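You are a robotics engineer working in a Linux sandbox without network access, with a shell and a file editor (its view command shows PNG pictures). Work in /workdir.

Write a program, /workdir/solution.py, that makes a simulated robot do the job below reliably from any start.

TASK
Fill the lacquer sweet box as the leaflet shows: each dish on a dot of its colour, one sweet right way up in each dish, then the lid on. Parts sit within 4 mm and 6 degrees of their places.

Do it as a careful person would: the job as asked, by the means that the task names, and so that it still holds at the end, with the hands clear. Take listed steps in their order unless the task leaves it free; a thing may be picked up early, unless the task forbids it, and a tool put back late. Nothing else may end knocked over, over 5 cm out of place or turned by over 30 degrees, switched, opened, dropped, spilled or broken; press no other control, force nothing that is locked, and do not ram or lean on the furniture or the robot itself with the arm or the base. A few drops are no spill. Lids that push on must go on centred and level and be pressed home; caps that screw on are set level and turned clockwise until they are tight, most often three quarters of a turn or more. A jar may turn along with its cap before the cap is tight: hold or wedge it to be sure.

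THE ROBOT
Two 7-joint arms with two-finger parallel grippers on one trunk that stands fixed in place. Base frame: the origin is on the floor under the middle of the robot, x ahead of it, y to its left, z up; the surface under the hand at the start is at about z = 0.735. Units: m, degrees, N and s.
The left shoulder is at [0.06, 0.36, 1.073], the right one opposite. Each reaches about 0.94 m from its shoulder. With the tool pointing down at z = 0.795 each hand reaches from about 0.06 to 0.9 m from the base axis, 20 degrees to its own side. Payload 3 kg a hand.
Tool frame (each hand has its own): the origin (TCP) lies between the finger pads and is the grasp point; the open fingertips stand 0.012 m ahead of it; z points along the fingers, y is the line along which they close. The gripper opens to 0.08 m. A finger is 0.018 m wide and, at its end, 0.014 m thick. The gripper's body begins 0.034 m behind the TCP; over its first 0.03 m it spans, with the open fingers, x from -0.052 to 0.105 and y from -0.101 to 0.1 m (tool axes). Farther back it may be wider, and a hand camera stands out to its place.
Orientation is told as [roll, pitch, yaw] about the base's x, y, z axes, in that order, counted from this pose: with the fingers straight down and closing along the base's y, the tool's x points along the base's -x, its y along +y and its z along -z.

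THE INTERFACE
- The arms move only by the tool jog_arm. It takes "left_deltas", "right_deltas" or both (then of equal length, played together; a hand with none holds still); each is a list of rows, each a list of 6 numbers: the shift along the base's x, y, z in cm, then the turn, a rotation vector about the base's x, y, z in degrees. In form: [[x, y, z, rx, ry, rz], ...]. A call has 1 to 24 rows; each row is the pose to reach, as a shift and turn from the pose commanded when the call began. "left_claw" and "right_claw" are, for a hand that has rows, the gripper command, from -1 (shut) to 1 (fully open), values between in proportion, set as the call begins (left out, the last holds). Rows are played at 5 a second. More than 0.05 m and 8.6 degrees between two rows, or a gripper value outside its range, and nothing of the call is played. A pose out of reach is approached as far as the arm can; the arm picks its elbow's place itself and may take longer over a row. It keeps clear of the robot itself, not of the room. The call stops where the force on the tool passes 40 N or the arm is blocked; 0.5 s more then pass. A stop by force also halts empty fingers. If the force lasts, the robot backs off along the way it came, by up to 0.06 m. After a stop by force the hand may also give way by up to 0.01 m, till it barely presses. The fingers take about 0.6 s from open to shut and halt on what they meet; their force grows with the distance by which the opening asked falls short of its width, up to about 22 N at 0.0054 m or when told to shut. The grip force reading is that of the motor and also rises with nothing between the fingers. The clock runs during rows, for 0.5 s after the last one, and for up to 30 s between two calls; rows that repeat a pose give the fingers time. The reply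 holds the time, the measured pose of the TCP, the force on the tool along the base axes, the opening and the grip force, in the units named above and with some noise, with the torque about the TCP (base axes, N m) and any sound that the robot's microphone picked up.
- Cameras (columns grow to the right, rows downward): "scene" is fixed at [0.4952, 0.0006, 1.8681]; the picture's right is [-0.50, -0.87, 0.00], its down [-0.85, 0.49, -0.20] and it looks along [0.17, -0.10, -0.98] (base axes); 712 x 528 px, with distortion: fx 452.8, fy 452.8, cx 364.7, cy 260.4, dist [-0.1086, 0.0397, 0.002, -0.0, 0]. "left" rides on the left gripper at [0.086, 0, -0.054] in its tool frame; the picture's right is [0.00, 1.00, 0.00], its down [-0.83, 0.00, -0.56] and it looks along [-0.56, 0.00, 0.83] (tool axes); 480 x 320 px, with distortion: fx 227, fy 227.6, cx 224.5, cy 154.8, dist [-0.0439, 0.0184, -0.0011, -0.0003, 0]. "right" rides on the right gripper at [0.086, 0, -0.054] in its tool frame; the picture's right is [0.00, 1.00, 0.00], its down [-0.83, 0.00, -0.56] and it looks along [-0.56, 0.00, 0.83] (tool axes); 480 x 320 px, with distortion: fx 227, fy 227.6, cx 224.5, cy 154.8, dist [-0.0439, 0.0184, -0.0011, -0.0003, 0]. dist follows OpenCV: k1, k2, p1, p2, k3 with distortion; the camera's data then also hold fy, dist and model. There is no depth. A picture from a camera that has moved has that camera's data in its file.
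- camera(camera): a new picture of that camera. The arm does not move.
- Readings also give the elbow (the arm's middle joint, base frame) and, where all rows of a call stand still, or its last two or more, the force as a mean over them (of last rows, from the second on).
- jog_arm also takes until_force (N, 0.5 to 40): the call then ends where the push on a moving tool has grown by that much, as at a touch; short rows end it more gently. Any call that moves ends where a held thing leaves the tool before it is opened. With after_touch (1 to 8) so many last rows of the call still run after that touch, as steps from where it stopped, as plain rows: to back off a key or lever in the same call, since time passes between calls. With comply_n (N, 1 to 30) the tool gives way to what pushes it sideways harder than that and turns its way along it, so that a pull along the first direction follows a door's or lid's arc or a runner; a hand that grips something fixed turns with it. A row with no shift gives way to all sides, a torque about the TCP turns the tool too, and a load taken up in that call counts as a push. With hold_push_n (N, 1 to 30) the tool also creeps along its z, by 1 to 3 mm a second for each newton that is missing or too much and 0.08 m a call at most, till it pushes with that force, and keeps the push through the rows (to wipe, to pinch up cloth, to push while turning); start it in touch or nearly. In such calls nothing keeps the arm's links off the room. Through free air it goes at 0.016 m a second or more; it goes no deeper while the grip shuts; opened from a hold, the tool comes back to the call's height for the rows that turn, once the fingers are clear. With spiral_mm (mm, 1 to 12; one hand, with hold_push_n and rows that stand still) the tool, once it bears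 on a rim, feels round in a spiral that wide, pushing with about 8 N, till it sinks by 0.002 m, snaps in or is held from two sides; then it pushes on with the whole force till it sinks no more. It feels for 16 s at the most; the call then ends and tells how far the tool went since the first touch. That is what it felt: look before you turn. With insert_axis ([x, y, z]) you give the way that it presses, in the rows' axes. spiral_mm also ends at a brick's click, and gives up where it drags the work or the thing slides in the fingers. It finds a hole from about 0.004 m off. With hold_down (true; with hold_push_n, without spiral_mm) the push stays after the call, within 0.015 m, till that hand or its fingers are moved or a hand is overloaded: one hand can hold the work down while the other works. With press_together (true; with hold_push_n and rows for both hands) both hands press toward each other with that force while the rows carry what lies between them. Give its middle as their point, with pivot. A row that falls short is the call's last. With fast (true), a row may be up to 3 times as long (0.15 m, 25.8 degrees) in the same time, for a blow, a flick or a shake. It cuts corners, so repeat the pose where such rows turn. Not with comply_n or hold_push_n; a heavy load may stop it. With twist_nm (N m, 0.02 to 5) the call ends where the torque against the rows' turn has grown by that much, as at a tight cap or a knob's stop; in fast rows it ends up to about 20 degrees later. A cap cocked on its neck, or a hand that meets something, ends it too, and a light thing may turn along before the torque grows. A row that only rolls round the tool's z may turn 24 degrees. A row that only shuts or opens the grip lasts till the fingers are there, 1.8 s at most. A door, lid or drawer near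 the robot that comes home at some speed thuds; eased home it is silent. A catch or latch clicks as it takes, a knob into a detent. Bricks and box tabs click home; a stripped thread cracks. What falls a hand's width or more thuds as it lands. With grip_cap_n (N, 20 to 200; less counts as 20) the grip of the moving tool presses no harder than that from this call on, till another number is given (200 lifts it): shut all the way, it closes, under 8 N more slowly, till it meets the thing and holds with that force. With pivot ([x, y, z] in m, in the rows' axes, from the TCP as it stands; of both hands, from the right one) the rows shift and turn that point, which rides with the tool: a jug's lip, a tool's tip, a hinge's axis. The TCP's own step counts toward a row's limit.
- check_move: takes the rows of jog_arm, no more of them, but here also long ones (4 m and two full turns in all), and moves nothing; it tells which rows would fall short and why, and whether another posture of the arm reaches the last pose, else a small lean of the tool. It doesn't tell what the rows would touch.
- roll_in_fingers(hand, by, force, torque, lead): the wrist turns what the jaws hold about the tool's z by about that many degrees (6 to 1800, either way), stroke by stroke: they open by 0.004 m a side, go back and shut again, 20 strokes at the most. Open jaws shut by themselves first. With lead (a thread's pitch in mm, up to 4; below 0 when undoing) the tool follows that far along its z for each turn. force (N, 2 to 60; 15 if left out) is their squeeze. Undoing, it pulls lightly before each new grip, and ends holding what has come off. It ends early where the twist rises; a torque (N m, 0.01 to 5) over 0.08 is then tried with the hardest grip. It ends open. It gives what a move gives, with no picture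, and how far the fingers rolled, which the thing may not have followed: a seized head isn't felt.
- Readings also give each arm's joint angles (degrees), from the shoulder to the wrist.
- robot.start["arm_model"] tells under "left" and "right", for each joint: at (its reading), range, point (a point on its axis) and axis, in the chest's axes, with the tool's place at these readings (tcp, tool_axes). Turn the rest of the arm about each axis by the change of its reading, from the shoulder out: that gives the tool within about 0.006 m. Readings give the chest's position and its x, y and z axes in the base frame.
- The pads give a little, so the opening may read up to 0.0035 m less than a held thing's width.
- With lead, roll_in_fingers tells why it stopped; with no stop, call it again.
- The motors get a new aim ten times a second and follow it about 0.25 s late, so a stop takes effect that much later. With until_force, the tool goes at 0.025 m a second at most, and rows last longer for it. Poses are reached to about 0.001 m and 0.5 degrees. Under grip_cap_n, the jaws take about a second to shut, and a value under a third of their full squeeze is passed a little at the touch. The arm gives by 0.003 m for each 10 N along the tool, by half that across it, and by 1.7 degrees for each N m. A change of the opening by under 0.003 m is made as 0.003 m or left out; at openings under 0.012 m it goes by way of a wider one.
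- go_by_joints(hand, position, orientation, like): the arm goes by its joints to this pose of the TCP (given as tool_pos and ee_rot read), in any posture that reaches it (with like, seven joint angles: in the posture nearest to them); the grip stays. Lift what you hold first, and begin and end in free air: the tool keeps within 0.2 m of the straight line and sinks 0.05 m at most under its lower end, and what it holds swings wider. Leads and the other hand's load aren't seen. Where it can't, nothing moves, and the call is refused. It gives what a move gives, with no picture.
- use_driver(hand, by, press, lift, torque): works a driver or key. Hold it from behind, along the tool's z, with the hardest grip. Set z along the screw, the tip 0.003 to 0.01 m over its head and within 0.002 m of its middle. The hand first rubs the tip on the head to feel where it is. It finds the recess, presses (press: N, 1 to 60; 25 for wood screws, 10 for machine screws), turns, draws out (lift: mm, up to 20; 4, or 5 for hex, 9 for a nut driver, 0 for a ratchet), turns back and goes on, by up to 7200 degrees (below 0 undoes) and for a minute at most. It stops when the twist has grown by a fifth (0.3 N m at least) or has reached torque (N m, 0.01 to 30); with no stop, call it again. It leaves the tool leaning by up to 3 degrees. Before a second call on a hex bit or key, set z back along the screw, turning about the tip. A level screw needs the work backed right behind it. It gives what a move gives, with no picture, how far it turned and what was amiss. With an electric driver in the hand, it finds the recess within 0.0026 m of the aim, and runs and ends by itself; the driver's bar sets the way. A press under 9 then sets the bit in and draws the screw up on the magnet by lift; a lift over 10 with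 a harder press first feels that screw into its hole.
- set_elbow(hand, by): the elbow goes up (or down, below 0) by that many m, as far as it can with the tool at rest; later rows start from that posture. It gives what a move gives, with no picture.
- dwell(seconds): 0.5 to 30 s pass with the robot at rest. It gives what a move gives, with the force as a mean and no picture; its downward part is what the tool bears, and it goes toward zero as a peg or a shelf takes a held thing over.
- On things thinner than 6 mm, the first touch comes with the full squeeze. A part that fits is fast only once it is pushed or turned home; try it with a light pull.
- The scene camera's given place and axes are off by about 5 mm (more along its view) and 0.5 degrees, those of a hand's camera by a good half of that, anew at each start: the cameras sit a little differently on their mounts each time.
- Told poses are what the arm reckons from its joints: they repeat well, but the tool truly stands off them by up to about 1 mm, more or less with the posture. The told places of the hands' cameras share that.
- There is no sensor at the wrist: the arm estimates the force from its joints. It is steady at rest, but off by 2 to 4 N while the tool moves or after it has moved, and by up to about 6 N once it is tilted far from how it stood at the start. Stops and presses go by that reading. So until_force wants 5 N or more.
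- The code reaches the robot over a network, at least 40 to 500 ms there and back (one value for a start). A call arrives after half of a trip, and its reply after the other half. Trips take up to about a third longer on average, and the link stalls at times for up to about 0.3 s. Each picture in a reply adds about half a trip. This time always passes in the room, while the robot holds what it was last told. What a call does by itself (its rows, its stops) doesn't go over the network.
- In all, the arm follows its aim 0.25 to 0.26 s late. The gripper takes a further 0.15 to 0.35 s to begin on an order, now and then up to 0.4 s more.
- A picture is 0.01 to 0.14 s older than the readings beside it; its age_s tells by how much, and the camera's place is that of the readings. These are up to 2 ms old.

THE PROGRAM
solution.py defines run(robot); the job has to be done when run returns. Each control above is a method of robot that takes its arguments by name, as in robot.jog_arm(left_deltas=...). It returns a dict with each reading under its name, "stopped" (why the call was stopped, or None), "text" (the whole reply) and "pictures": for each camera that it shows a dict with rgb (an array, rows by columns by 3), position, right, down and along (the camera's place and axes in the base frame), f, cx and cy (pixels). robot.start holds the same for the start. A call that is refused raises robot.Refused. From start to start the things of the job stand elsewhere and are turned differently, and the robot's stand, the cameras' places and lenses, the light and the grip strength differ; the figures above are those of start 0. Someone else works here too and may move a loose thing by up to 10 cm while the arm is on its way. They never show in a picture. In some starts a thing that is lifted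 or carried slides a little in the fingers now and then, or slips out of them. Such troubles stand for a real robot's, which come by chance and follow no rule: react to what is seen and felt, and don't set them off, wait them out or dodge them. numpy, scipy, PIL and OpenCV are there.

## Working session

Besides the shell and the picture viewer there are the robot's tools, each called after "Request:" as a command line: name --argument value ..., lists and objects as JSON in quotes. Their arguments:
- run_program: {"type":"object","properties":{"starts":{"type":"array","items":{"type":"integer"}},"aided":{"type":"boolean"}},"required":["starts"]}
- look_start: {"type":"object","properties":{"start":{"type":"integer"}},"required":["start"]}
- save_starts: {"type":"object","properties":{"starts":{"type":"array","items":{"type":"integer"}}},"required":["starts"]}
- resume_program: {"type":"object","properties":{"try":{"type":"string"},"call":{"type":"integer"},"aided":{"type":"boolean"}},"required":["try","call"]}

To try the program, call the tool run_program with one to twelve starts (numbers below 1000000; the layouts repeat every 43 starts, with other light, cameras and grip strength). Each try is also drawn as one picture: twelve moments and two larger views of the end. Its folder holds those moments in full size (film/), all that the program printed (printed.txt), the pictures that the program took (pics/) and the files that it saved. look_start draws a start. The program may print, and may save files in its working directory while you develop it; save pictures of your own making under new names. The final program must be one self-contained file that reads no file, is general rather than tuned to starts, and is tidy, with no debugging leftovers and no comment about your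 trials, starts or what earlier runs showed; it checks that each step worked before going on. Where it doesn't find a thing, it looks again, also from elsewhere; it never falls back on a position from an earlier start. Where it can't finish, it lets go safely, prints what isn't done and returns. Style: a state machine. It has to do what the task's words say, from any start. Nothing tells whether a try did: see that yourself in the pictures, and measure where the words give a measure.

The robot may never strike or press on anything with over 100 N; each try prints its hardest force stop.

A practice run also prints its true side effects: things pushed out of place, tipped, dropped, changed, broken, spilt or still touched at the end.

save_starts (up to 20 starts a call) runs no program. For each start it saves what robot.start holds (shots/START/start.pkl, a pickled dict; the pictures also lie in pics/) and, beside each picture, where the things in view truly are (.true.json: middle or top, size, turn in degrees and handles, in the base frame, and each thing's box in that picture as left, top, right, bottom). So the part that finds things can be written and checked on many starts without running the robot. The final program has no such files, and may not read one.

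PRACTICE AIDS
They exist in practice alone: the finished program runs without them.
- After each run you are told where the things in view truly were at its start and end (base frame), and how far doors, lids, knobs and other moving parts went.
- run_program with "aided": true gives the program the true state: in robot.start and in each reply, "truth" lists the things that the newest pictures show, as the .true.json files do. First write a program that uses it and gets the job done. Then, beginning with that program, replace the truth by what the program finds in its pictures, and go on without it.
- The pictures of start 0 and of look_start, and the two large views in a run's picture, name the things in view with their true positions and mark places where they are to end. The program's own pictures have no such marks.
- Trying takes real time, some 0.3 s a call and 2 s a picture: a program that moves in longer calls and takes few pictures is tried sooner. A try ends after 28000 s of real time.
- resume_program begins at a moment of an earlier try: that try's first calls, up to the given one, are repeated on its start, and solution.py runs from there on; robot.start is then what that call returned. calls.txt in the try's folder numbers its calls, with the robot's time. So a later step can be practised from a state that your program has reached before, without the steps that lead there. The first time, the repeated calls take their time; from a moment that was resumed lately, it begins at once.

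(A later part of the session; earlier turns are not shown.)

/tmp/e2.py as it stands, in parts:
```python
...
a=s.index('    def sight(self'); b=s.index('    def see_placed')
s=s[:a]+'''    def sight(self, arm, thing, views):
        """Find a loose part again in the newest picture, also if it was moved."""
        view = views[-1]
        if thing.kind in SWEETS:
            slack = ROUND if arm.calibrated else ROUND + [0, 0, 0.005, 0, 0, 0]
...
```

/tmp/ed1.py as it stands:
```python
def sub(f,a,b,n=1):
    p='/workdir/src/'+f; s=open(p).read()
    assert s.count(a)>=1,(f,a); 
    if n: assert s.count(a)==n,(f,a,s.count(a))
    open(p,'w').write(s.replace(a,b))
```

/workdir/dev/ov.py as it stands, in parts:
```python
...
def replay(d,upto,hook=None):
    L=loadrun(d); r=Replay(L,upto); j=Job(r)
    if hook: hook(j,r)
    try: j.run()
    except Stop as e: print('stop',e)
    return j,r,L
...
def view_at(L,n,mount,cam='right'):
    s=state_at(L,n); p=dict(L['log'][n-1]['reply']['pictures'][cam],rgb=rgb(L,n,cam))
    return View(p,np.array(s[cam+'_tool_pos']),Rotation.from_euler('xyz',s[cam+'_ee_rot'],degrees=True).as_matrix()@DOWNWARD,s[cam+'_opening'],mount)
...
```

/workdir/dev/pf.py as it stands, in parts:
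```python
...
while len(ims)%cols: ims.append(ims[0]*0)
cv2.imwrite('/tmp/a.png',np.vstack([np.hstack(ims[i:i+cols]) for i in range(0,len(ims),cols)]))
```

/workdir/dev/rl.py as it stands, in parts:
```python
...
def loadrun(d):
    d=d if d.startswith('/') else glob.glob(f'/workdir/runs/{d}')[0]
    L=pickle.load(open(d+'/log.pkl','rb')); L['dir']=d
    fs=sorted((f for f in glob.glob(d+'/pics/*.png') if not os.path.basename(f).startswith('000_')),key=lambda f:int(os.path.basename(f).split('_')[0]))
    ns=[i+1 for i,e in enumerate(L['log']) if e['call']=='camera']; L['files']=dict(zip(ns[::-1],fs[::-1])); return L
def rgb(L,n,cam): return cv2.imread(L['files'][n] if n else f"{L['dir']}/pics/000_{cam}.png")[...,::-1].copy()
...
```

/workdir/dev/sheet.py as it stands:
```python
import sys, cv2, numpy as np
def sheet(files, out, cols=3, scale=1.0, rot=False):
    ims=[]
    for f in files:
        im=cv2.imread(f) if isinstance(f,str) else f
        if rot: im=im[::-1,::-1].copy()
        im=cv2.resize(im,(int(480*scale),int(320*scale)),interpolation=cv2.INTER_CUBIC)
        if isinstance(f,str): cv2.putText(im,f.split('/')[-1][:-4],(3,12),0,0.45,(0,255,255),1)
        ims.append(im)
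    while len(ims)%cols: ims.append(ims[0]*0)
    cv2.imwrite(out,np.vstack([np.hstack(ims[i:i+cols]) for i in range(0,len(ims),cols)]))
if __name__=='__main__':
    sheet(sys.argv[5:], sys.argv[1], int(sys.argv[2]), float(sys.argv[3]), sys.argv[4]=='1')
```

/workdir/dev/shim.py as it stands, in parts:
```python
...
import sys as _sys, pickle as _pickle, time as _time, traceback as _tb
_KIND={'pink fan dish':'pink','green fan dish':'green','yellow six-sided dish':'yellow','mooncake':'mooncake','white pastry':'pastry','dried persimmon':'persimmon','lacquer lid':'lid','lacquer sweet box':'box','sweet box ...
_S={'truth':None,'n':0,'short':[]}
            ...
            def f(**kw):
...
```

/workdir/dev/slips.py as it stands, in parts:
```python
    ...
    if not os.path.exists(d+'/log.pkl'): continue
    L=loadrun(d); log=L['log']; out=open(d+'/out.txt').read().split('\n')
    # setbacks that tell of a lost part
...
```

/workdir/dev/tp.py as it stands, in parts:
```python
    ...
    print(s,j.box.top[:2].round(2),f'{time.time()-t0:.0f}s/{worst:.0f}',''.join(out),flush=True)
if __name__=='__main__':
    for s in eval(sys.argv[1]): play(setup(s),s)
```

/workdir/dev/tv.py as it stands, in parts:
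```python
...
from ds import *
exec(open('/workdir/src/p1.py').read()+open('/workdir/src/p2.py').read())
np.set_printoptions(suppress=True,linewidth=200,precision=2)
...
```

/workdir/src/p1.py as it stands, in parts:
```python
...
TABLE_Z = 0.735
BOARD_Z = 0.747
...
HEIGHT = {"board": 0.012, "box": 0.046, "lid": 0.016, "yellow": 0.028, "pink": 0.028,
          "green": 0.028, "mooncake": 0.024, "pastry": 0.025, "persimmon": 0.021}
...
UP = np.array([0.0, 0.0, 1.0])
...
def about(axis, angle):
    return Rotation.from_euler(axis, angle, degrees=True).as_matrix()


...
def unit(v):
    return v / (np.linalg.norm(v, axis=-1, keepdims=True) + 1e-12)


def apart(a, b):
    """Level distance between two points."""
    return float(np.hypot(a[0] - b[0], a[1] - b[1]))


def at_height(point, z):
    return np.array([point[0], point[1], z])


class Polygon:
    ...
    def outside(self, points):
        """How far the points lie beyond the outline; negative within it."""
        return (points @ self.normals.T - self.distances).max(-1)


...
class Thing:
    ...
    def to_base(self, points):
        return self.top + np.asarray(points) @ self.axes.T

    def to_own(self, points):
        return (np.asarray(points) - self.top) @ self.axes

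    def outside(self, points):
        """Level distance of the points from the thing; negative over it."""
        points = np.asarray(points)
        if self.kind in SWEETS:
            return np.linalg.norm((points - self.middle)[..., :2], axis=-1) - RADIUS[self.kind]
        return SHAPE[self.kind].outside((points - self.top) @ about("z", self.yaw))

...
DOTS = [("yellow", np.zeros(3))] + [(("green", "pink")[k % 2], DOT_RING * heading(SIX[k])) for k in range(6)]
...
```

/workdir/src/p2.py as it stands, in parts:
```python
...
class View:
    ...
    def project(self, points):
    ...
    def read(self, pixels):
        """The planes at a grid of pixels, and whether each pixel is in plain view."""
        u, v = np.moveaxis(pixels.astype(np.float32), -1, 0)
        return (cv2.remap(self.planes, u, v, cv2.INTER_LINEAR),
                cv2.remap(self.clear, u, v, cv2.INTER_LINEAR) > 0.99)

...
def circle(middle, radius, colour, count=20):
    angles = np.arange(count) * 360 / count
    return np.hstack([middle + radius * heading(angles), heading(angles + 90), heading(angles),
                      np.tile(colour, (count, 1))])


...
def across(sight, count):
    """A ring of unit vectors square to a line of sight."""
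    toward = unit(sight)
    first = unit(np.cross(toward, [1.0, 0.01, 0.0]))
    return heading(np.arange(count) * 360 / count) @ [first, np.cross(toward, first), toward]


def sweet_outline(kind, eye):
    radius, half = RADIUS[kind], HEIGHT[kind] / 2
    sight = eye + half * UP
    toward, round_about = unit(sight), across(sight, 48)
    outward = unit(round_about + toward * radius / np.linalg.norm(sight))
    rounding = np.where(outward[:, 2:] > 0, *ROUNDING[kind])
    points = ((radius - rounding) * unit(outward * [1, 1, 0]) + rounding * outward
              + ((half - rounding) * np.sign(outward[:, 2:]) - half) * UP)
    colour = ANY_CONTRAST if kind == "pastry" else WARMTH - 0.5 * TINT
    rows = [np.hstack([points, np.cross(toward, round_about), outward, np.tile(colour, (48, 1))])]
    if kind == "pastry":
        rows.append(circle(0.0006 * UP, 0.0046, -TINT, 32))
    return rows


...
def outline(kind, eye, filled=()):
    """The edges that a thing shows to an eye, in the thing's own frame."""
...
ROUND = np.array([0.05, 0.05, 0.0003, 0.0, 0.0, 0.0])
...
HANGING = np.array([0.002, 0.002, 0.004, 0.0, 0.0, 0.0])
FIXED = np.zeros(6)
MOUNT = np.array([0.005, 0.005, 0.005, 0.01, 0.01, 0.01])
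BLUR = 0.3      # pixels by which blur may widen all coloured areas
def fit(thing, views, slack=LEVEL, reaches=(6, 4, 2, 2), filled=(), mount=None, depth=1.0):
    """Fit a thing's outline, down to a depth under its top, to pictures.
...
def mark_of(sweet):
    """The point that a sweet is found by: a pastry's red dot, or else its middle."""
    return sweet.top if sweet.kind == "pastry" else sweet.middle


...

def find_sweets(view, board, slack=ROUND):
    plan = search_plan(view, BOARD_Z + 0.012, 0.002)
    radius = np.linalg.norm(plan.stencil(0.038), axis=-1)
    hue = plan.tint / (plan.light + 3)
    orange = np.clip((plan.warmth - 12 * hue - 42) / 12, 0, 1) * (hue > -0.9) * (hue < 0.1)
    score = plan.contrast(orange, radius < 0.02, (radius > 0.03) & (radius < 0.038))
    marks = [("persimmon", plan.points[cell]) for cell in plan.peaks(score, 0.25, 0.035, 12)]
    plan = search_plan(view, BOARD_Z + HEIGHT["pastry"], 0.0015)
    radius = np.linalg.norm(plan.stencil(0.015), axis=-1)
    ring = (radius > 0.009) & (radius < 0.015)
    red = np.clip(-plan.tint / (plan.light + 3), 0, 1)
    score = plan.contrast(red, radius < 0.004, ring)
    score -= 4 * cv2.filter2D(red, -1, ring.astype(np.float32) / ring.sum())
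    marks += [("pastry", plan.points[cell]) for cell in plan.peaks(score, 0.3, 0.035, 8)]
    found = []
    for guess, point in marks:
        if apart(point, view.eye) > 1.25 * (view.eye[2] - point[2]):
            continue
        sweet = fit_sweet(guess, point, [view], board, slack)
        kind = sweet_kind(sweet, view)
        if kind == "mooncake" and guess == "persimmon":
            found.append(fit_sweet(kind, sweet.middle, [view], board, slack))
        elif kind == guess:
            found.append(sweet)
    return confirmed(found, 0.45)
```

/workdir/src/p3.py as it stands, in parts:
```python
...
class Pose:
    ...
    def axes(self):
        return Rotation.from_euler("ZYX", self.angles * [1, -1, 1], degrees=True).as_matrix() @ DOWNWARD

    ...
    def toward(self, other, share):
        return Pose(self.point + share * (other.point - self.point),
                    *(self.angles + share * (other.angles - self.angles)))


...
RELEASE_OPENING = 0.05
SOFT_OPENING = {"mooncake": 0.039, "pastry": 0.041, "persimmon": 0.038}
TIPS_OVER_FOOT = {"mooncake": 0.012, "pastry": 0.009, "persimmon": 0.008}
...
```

```bash
cd /workdir/dev; cat > strays.py <<'EOF'
from ov import *
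import re,io,contextlib
# collect the stray cases of run 039 with their views
cases=[]
for d in sorted(glob.glob('/workdir/runs/039_*')):
    with contextlib.redirect_stdout(io.StringIO()): j,r,L=replay(d,45)
    for l in open(d+'/out.txt'):
        if not l.startswith('DROP'): continue
        m=re.match(r'DROP (\w+) (\w+) was tilt (\d+) over (-?\d+) at (\[.*?\]) box (\[.*?\]) -> (.*) call (\d+)',l)
        mode,kind,was,over,at,bx,res,n=m.groups(); res=eval(res); n=int(n)
        if not res or (mode=='lift' and res[2]<45): continue
        inbox=j.box.outside(res[0])<0.005
        ns=[i+1 for i,e in enumerate(L['log']) if e['call']=='camera' and i+1>=n][:5 if res[2]>45 or (inbox and res[2]>5) else 1]
        T=L['log'][n-1]['reply']['truth']
        others=[(q['name'],q['centre'],q['tilt']) for q in T if q['name'] in('mooncake','white pastry','dried persimmon') and apart(q['centre'],res[0])>0.002]
        cases.append(dict(run=d,kind=kind,centre=np.array(res[0]),tilt=res[2],ns=ns,mount=j.right.mount,box=(j.box.top,j.box.axes),board=(j.board.top,j.board.axes),others=others))
pickle.dump(cases,open('strays.pkl','wb')); print(len(cases))
EOF
python strays.py; cat > strayv.py <<'EOF'
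from ov import *
cases=pickle.load(open('strays.pkl','rb')); _L={}
def views_of(c):
    L=_L.get(c['run']) or _L.setdefault(c['run'],loadrun(c['run']))
    return L,[view_at(L,n,c['mount']) for n in c['ns']]
def crops(c,k=2,h=36,thing=None,which=None):
    L,V=views_of(c); out=[]
    for n,v in list(zip(c['ns'],V))[:which]:
        im=rgb(L,n,'right')[...,::-1]; p=v.project(c['centre']); s=np.linalg.norm(v.eye-c['centre'])/0.23*k
        M=np.array([[s,0,h*k-s*p[0]],[0,s,h*k-s*p[1]]]); im=cv2.warpAffine(np.ascontiguousarray(im),M,(2*h*k,2*h*k),flags=cv2.INTER_CUBIC)
        if thing is not None:
            rows=outline(thing.kind,thing.to_own(v.eye))
            for q in v.project(thing.to_base(rows[:48,:3])): cv2.circle(im,tuple((M@[*q,1]).round().astype(int).tolist()),1,(0,255,0),-1)
            cv2.circle(im,tuple((M@[*v.project(thing.top),1]).round().astype(int).tolist()),2,(255,0,0),-1)
        out.append(im)
    return out
if __name__=='__main__':
    rows=[]
    for i,c in enumerate(cases):
        if len(c['ns'])<5: continue
        ims=crops(c,1.5 if 0 else 2,28,None,3); cv2.putText(ims[0],f"{i} t{c['tilt']}",(2,12),0,0.45,(0,255,255),1); rows.append(np.hstack(ims))
    while len(rows)%4: rows.append(rows[0]*0)
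    cv2.imwrite('/tmp/a.png',np.vstack([np.hstack(rows[i:i+4]) for i in range(0,len(rows),4)]))
EOF
python strayv.py
```

```text
48
```

View /tmp/a.png

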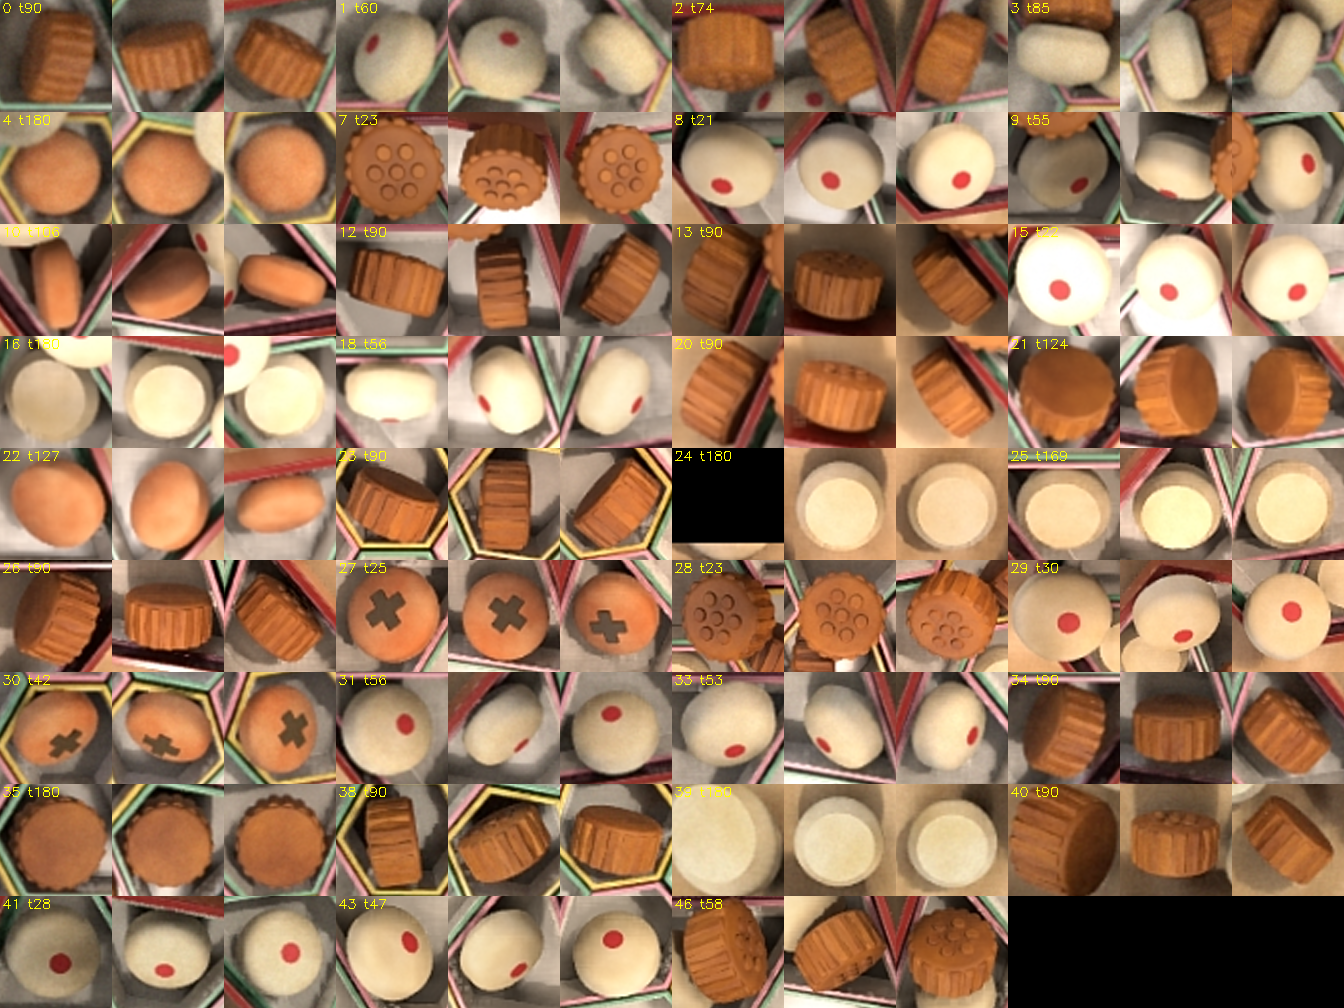

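```bash
cd /workdir/dev; cat > straycol.py <<'EOF'
from strayv import *
def cream(planes):
    tint,warmth,light=np.moveaxis(planes,-1,0); hue=tint/(light+3)
    return hue,warmth,light
seen=set()
for i,c in enumerate(cases):
    if c['kind']!='pastry' or (c['run'] in seen and i not in (9,15,18)): continue
    seen.add(c['run']); L,V=views_of(c); v=V[0]; box=Thing('box',*c['box'])
    disc=(np.sqrt(np.linspace(0.01,1,8))[:,None,None]*across(v.eye-c['centre'],16))
    def st(p,r):
        pl,cl=v.read(v.project(p+r*disc)); h,w,l=cream(pl); return f"h {np.percentile(h,20):.2f}..{np.percentile(h,80):.2f} w {np.percentile(w,20):.0f}..{np.percentile(w,80):.0f} l {np.median(l):.0f}"
    empt=[box.to_base(p)-0.035*UP for _,p in DOTS if all(apart(box.to_base(p),o[1])>0.04 for o in c['others']) and apart(box.to_base(p),c['centre'])>0.04]
    print(i,'pastry',st(c['centre'],0.011),'| silver',st(empt[0],0.014),'|',st(empt[-1],0.014),'| wood',st(at_height(box.top+[0,0.15,0],BOARD_Z),0.02))
EOF
python straycol.py
```

```text
1 pastry h 0.04..0.11 w 18..22 l 51 | silver h -0.01..0.02 w 10..11 l 55 | h -0.01..0.03 w 10..11 l 57 | wood h -0.09..-0.03 w 26..31 l 51
8 pastry h -0.01..0.06 w 22..26 l 56 | silver h -0.04..-0.02 w 11..12 l 57 | h -0.06..-0.03 w 12..14 l 36 | wood h -0.10..-0.07 w 27..31 l 53
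9 pastry h -0.03..-0.00 w 27..31 l 30 | silver h -0.04..-0.03 w 11..12 l 59 | h -0.04..-0.03 w 11..12 l 59 | wood h -0.10..-0.06 w 28..31 l 56
15 pastry h -0.34..0.01 w 0..22 l 76 | silver h 0.01..0.08 w 1..6 l 75 | h 0.00..0.08 w 0..4 l 76 | wood h 0.02..0.25 w 16..24 l 67
18 pastry h 0.10..0.24 w 5..13 l 73 | silver h 0.01..0.09 w 5..9 l 73 | h -0.00..0.01 w 0..0 l 76 | wood h -0.10..0.11 w 22..28 l 64
24 pastry h 0.00..0.00 w 0..0 l 0 | silver h -0.07..-0.04 w 16..17 l 67 | h -0.09..-0.04 w 16..18 l 66 | wood h -0.16..-0.01 w 30..37 l 60
31 pastry h -0.21..0.03 w 25..31 l 55 | silver h -0.04..-0.01 w 11..12 l 61 | h -0.06..-0.02 w 12..14 l 42 | wood h -0.10..-0.06 w 29..33 l 54
39 pastry h 0.13..0.16 w 19..24 l 62 | silver h 0.02..0.05 w 10..11 l 63 | h 0.01..0.04 w 11..12 l 61 | wood h -0.05..-0.01 w 28..31 l 55
42 pastry h -0.15..0.14 w 19..27 l 65 | silver h -0.01..0.00 w 14..15 l 60 | h -0.01..0.01 w 14..15 l 60 | wood h -0.09..-0.05 w 31..35 l 56
```

```bash
cd /workdir; python - <<'EOF'
exec(open('/tmp/ed1.py').read())
sub('p2.py','''def find_sweets(view, board, slack=ROUND):
    plan = search_plan''','''def sweet_marks(view):
    """Orange lumps, which may be persimmons or mooncakes, and the red dots of pastries."""
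    plan = search_plan''')
sub('p2.py','''    found = []
    for guess, point in marks:
        if apart(point, view.eye) > 1.25 * (view.eye[2] - point[2]):
            continue
        sweet''','''    return [(kind, point) for kind, point in marks if apart(point, view.eye) < 1.25 * (view.eye[2] - point[2])]


def find_sweets(view, board, slack=ROUND):
    found = []
    for guess, point in sweet_marks(view):
        sweet''')
sub('p2.py','''    if kind == "pastry":
        rows.append(circle(0.0006''','''    if kind == "pastry" and toward[2] > 0.3:
        rows.append(circle(0.0006''')
sub('p2.py','''FIXED = np.zeros(6)
''','''TUMBLED = np.array([0.01, 0.01, 0.01, 0.3, 0.3, 0.3])
FIXED = np.zeros(6)
''')
s=open('src/p2.py').read()
s+='''

def crossings(kind, views, known):
    """Points where several pictures agree on a mark that no known sweet explains, best first."""
    rays = [(view.eye, unit(point - view.eye)) for view in views for guess, point in sweet_marks(view)
            if (guess == "pastry") == (kind == "pastry")]
    rays = [(eye, way) for eye, way in rays
            if all(np.linalg.norm(np.cross(mark_of(sweet) - eye, way)) > 0.012 for sweet in known)]
    if not rays:
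        return []
    eyes, ways = map(np.array, zip(*rays))
    heights = np.arange(TABLE_Z + 0.012, 0.82, 0.002)[:, None, None]
    points = (eyes + ways * (heights - eyes[:, 2:]) / ways[:, 2:]).reshape(-1, 3)
    misses = np.linalg.norm(np.cross(points[:, None] - eyes, ways), axis=-1)
    votes = np.exp(-(misses / 0.008) ** 2).sum(1)
    kept = []
    for point in points[np.argsort(-votes)][:(votes > 1.5).sum()]:
        if all(apart(point, other) > 0.04 for other in kept):
            kept.append(point)
    return kept


def face_pattern(sweet, views):
    """How much more than a bare face a sweet's top shows, in the picture that faces it best."""
    facing, view = max(((unit(view.eye - sweet.top) @ sweet.axes[:, 2], view) for view in views), key=lambda f: f[0])
    steps = np.linspace(-0.011, 0.011, 23)
    face = sweet.to_base(np.dstack(np.meshgrid(steps, steps, 0.0)))
    light = np.log(view.read(view.project(face))[0][..., 2] + 3)
    detail = np.abs(cv2.GaussianBlur(light, (0, 0), 0.8) - cv2.GaussianBlur(light, (0, 0), 2.5))
    return facing, detail.mean()


def fit_stray(kind, mark, views):
    """The sweet with its mark at this point, whichever way it lies."""
    tilts = [np.eye(3)] + [about("z", yaw) @ about("y", tilt) for tilt in (45, 85) for yaw in range(0, 360, 45)]
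    depth = 0.0 if kind == "pastry" else HEIGHT[kind] / 2
    fits = [fit(Thing(kind, mark + depth * axes[:, 2], axes), views, TUMBLED, (10, 6, 3)) for axes in tilts]
    sweet = fit(max(fits, key=lambda sweet: sweet.evidence), views, TUMBLED, (4, 3, 2))
    return sweet
'''
open('src/p2.py','w').write(s)
EOF
cd dev; cat > strayfit.py <<'EOF'
from strayv import *
import time
K={'mooncake':'mooncake','white pastry':'pastry','dried persimmon':'persimmon'}
out={}
for i,c in enumerate(cases):
    if len(c['ns'])<5 or i%2!=int(sys.argv[1]): continue
    L,V=views_of(c); V=V[1:]; t0=time.time()
    known=[Thing(K[n],np.array(p)+0.012*UP) for n,p,t in c['others']]
    P=[p for p in crossings(c['kind'],V,known) if apart(p,c['centre'])<0.03]
    if not P: print(i,c['kind'],c['tilt'],'no mark'); continue
    s=fit_stray(c['kind'],P[0],V); o=replace(s,top=s.foot,axes=s.axes@about('x',180))
    print(i,c['kind'],c['tilt'],f"tilt {np.degrees(np.arccos(s.axes[2,2])):.0f} m {s.match:.2f} err",np.round(1000*(s.middle-c['centre'])).astype(int).tolist(),'mark',np.round(1000*(P[0]-c['centre'])).astype(int).tolist(),np.round(face_pattern(s,V),3).tolist(),np.round(face_pattern(o,V),3).tolist(),f'{time.time()-t0:.1f}s')
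    out[i]=(s.kind,s.top,s.axes)
pickle.dump(out,open(f'/tmp/sf{sys.argv[1]}.pkl','wb'))
EOF
(python strayfit.py 0 > /tmp/s0.txt & python strayfit.py 1 > /tmp/s1.txt; wait); cat /tmp/s0.txt /tmp/s1.txt | sort -k2,2 -k3,3n
```

```text
28 mooncake 23 tilt 26 m 0.78 err [0, 0, 0] mark [-2, -1, -2] [0.99, 0.036] [-0.767, 0.028] 0.7s
7 mooncake 23 tilt 21 m 0.87 err [0, 0, 0] mark [1, 1, 3] [0.949, 0.038] [-0.743, 0.024] 0.7s
46 mooncake 58 tilt 56 m 0.70 err [0, 0, -1] mark [1, -1, 3] [0.781, 0.037] [-0.291, 0.041] 0.7s
2 mooncake 74 tilt 74 m 0.64 err [0, -1, 2] mark [0, -1, 7] [0.535, 0.046] [0.11, 0.043] 0.7s
0 mooncake 90 tilt 87 m 0.76 err [0, -1, 1] mark [1, 0, 5] [0.306, 0.011] [0.184, 0.032] 0.7s
12 mooncake 90 tilt 91 m 0.76 err [1, 2, 1] mark [2, 3, 9] [0.383, 0.076] [0.325, 0.011] 0.7s
13 mooncake 90 tilt 91 m 0.81 err [1, 2, 1] mark [0, 0, 9] [0.131, 0.038] [0.296, 0.034] 0.7s
20 mooncake 90 tilt 92 m 0.83 err [0, 1, 1] mark [0, 2, 5] [0.087, 0.039] [0.286, 0.042] 0.7s
23 mooncake 90 tilt 90 m 0.68 err [-1, 1, 1] mark [3, 0, 5] [0.339, 0.016] [0.342, 0.082] 0.6s
26 mooncake 90 tilt 91 m 0.88 err [0, 0, 0] mark [0, 2, 3] [0.165, 0.099] [0.286, 0.01] 0.6s
34 mooncake 90 tilt 89 m 0.84 err [-1, -1, 1] mark [-1, 0, 5] [0.287, 0.016] [0.189, 0.056] 0.6s
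38 mooncake 90 tilt 60 m 0.65 err [0, -3, 2] mark [2, 0, 5] [0.715, 0.08] [-0.303, 0.023] 0.7s
40 mooncake 90 tilt 92 m 0.89 err [1, 1, 1] mark [0, 1, 9] [0.136, 0.017] [0.293, 0.057] 0.7s
21 mooncake 124 tilt 59 m 0.80 err [-1, 0, 1] mark [-1, -1, 4] [0.829, 0.01] [-0.257, 0.035] 0.7s
35 mooncake 180 tilt 7 m 0.69 err [0, 0, 3] mark [-2, 1, 8] [0.957, 0.008] [-0.87, 0.027] 0.6s
8 pastry 21 tilt 21 m 0.91 err [0, 0, 0] mark [5, 0, 12] [0.95, 0.041] [-0.68, 0.011] 0.7s
15 pastry 22 tilt 22 m 0.91 err [-1, 0, 0] mark [4, 0, 12] [0.959, 0.043] [-0.66, 0.012] 0.7s
41 pastry 28 tilt 27 m 0.76 err [1, 0, 0] mark [3, 4, 13] [0.929, 0.039] [-0.732, 0.042] 0.7s
29 pastry 30 tilt 31 m 0.92 err [0, 0, 0] mark [-1, 6, 11] [0.973, 0.035] [-0.65, 0.007] 0.7s
43 pastry 47 tilt 47 m 0.90 err [0, 0, 0] mark [-5, 8, 9] [0.864, 0.052] [-0.418, 0.014] 0.7s
33 pastry 53 tilt 53 m 0.81 err [-1, 0, 0] mark [9, 2, 9] [0.737, 0.059] [-0.253, 0.038] 0.7s
9 pastry 55 tilt 54 m 0.79 err [0, 0, 0] mark [8, 8, 9] [0.639, 0.051] [-0.331, 0.041] 0.7s
18 pastry 56 tilt 56 m 0.85 err [0, 0, 0] mark [11, -1, 7] [0.754, 0.051] [-0.201, 0.017] 0.7s
31 pastry 56 tilt 57 m 0.91 err [0, -1, 1] mark [-6, 8, 7] [0.773, 0.049] [-0.249, 0.044] 0.7s
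1 pastry 60 tilt 60 m 0.76 err [0, 0, 1] mark [-6, -10, 6] [0.715, 0.041] [-0.352, 0.011] 0.7s
3 pastry 85 no mark
25 pastry 169 no mark
16 pastry 180 no mark
24 pastry 180 no mark
39 pastry 180 no mark
27 persimmon 25 tilt 23 m 0.78 err [-1, 1, 1] mark [2, 0, 2] [0.991, 0.083] [-0.819, 0.033] 0.6s
30 persimmon 42 tilt 29 m 0.67 err [-2, -1, 1] mark [-4, 2, 2] [0.858, 0.075] [-0.643, 0.053] 0.6s
10 persimmon 106 tilt 73 m 0.82 err [1, 0, 2] mark [-1, 2, 6] [0.534, 0.026] [-0.015, 0.049] 0.7s
22 persimmon 127 tilt 54 m 0.73 err [0, 1, 2] mark [-1, 1, -1] [0.83, 0.01] [-0.339, 0.02] 0.6s
4 persimmon 180 tilt 2 m 0.78 err [1, 1, 5] mark [1, 0, 6] [0.952, 0.01] [-0.901, 0.021] 0.7s
```

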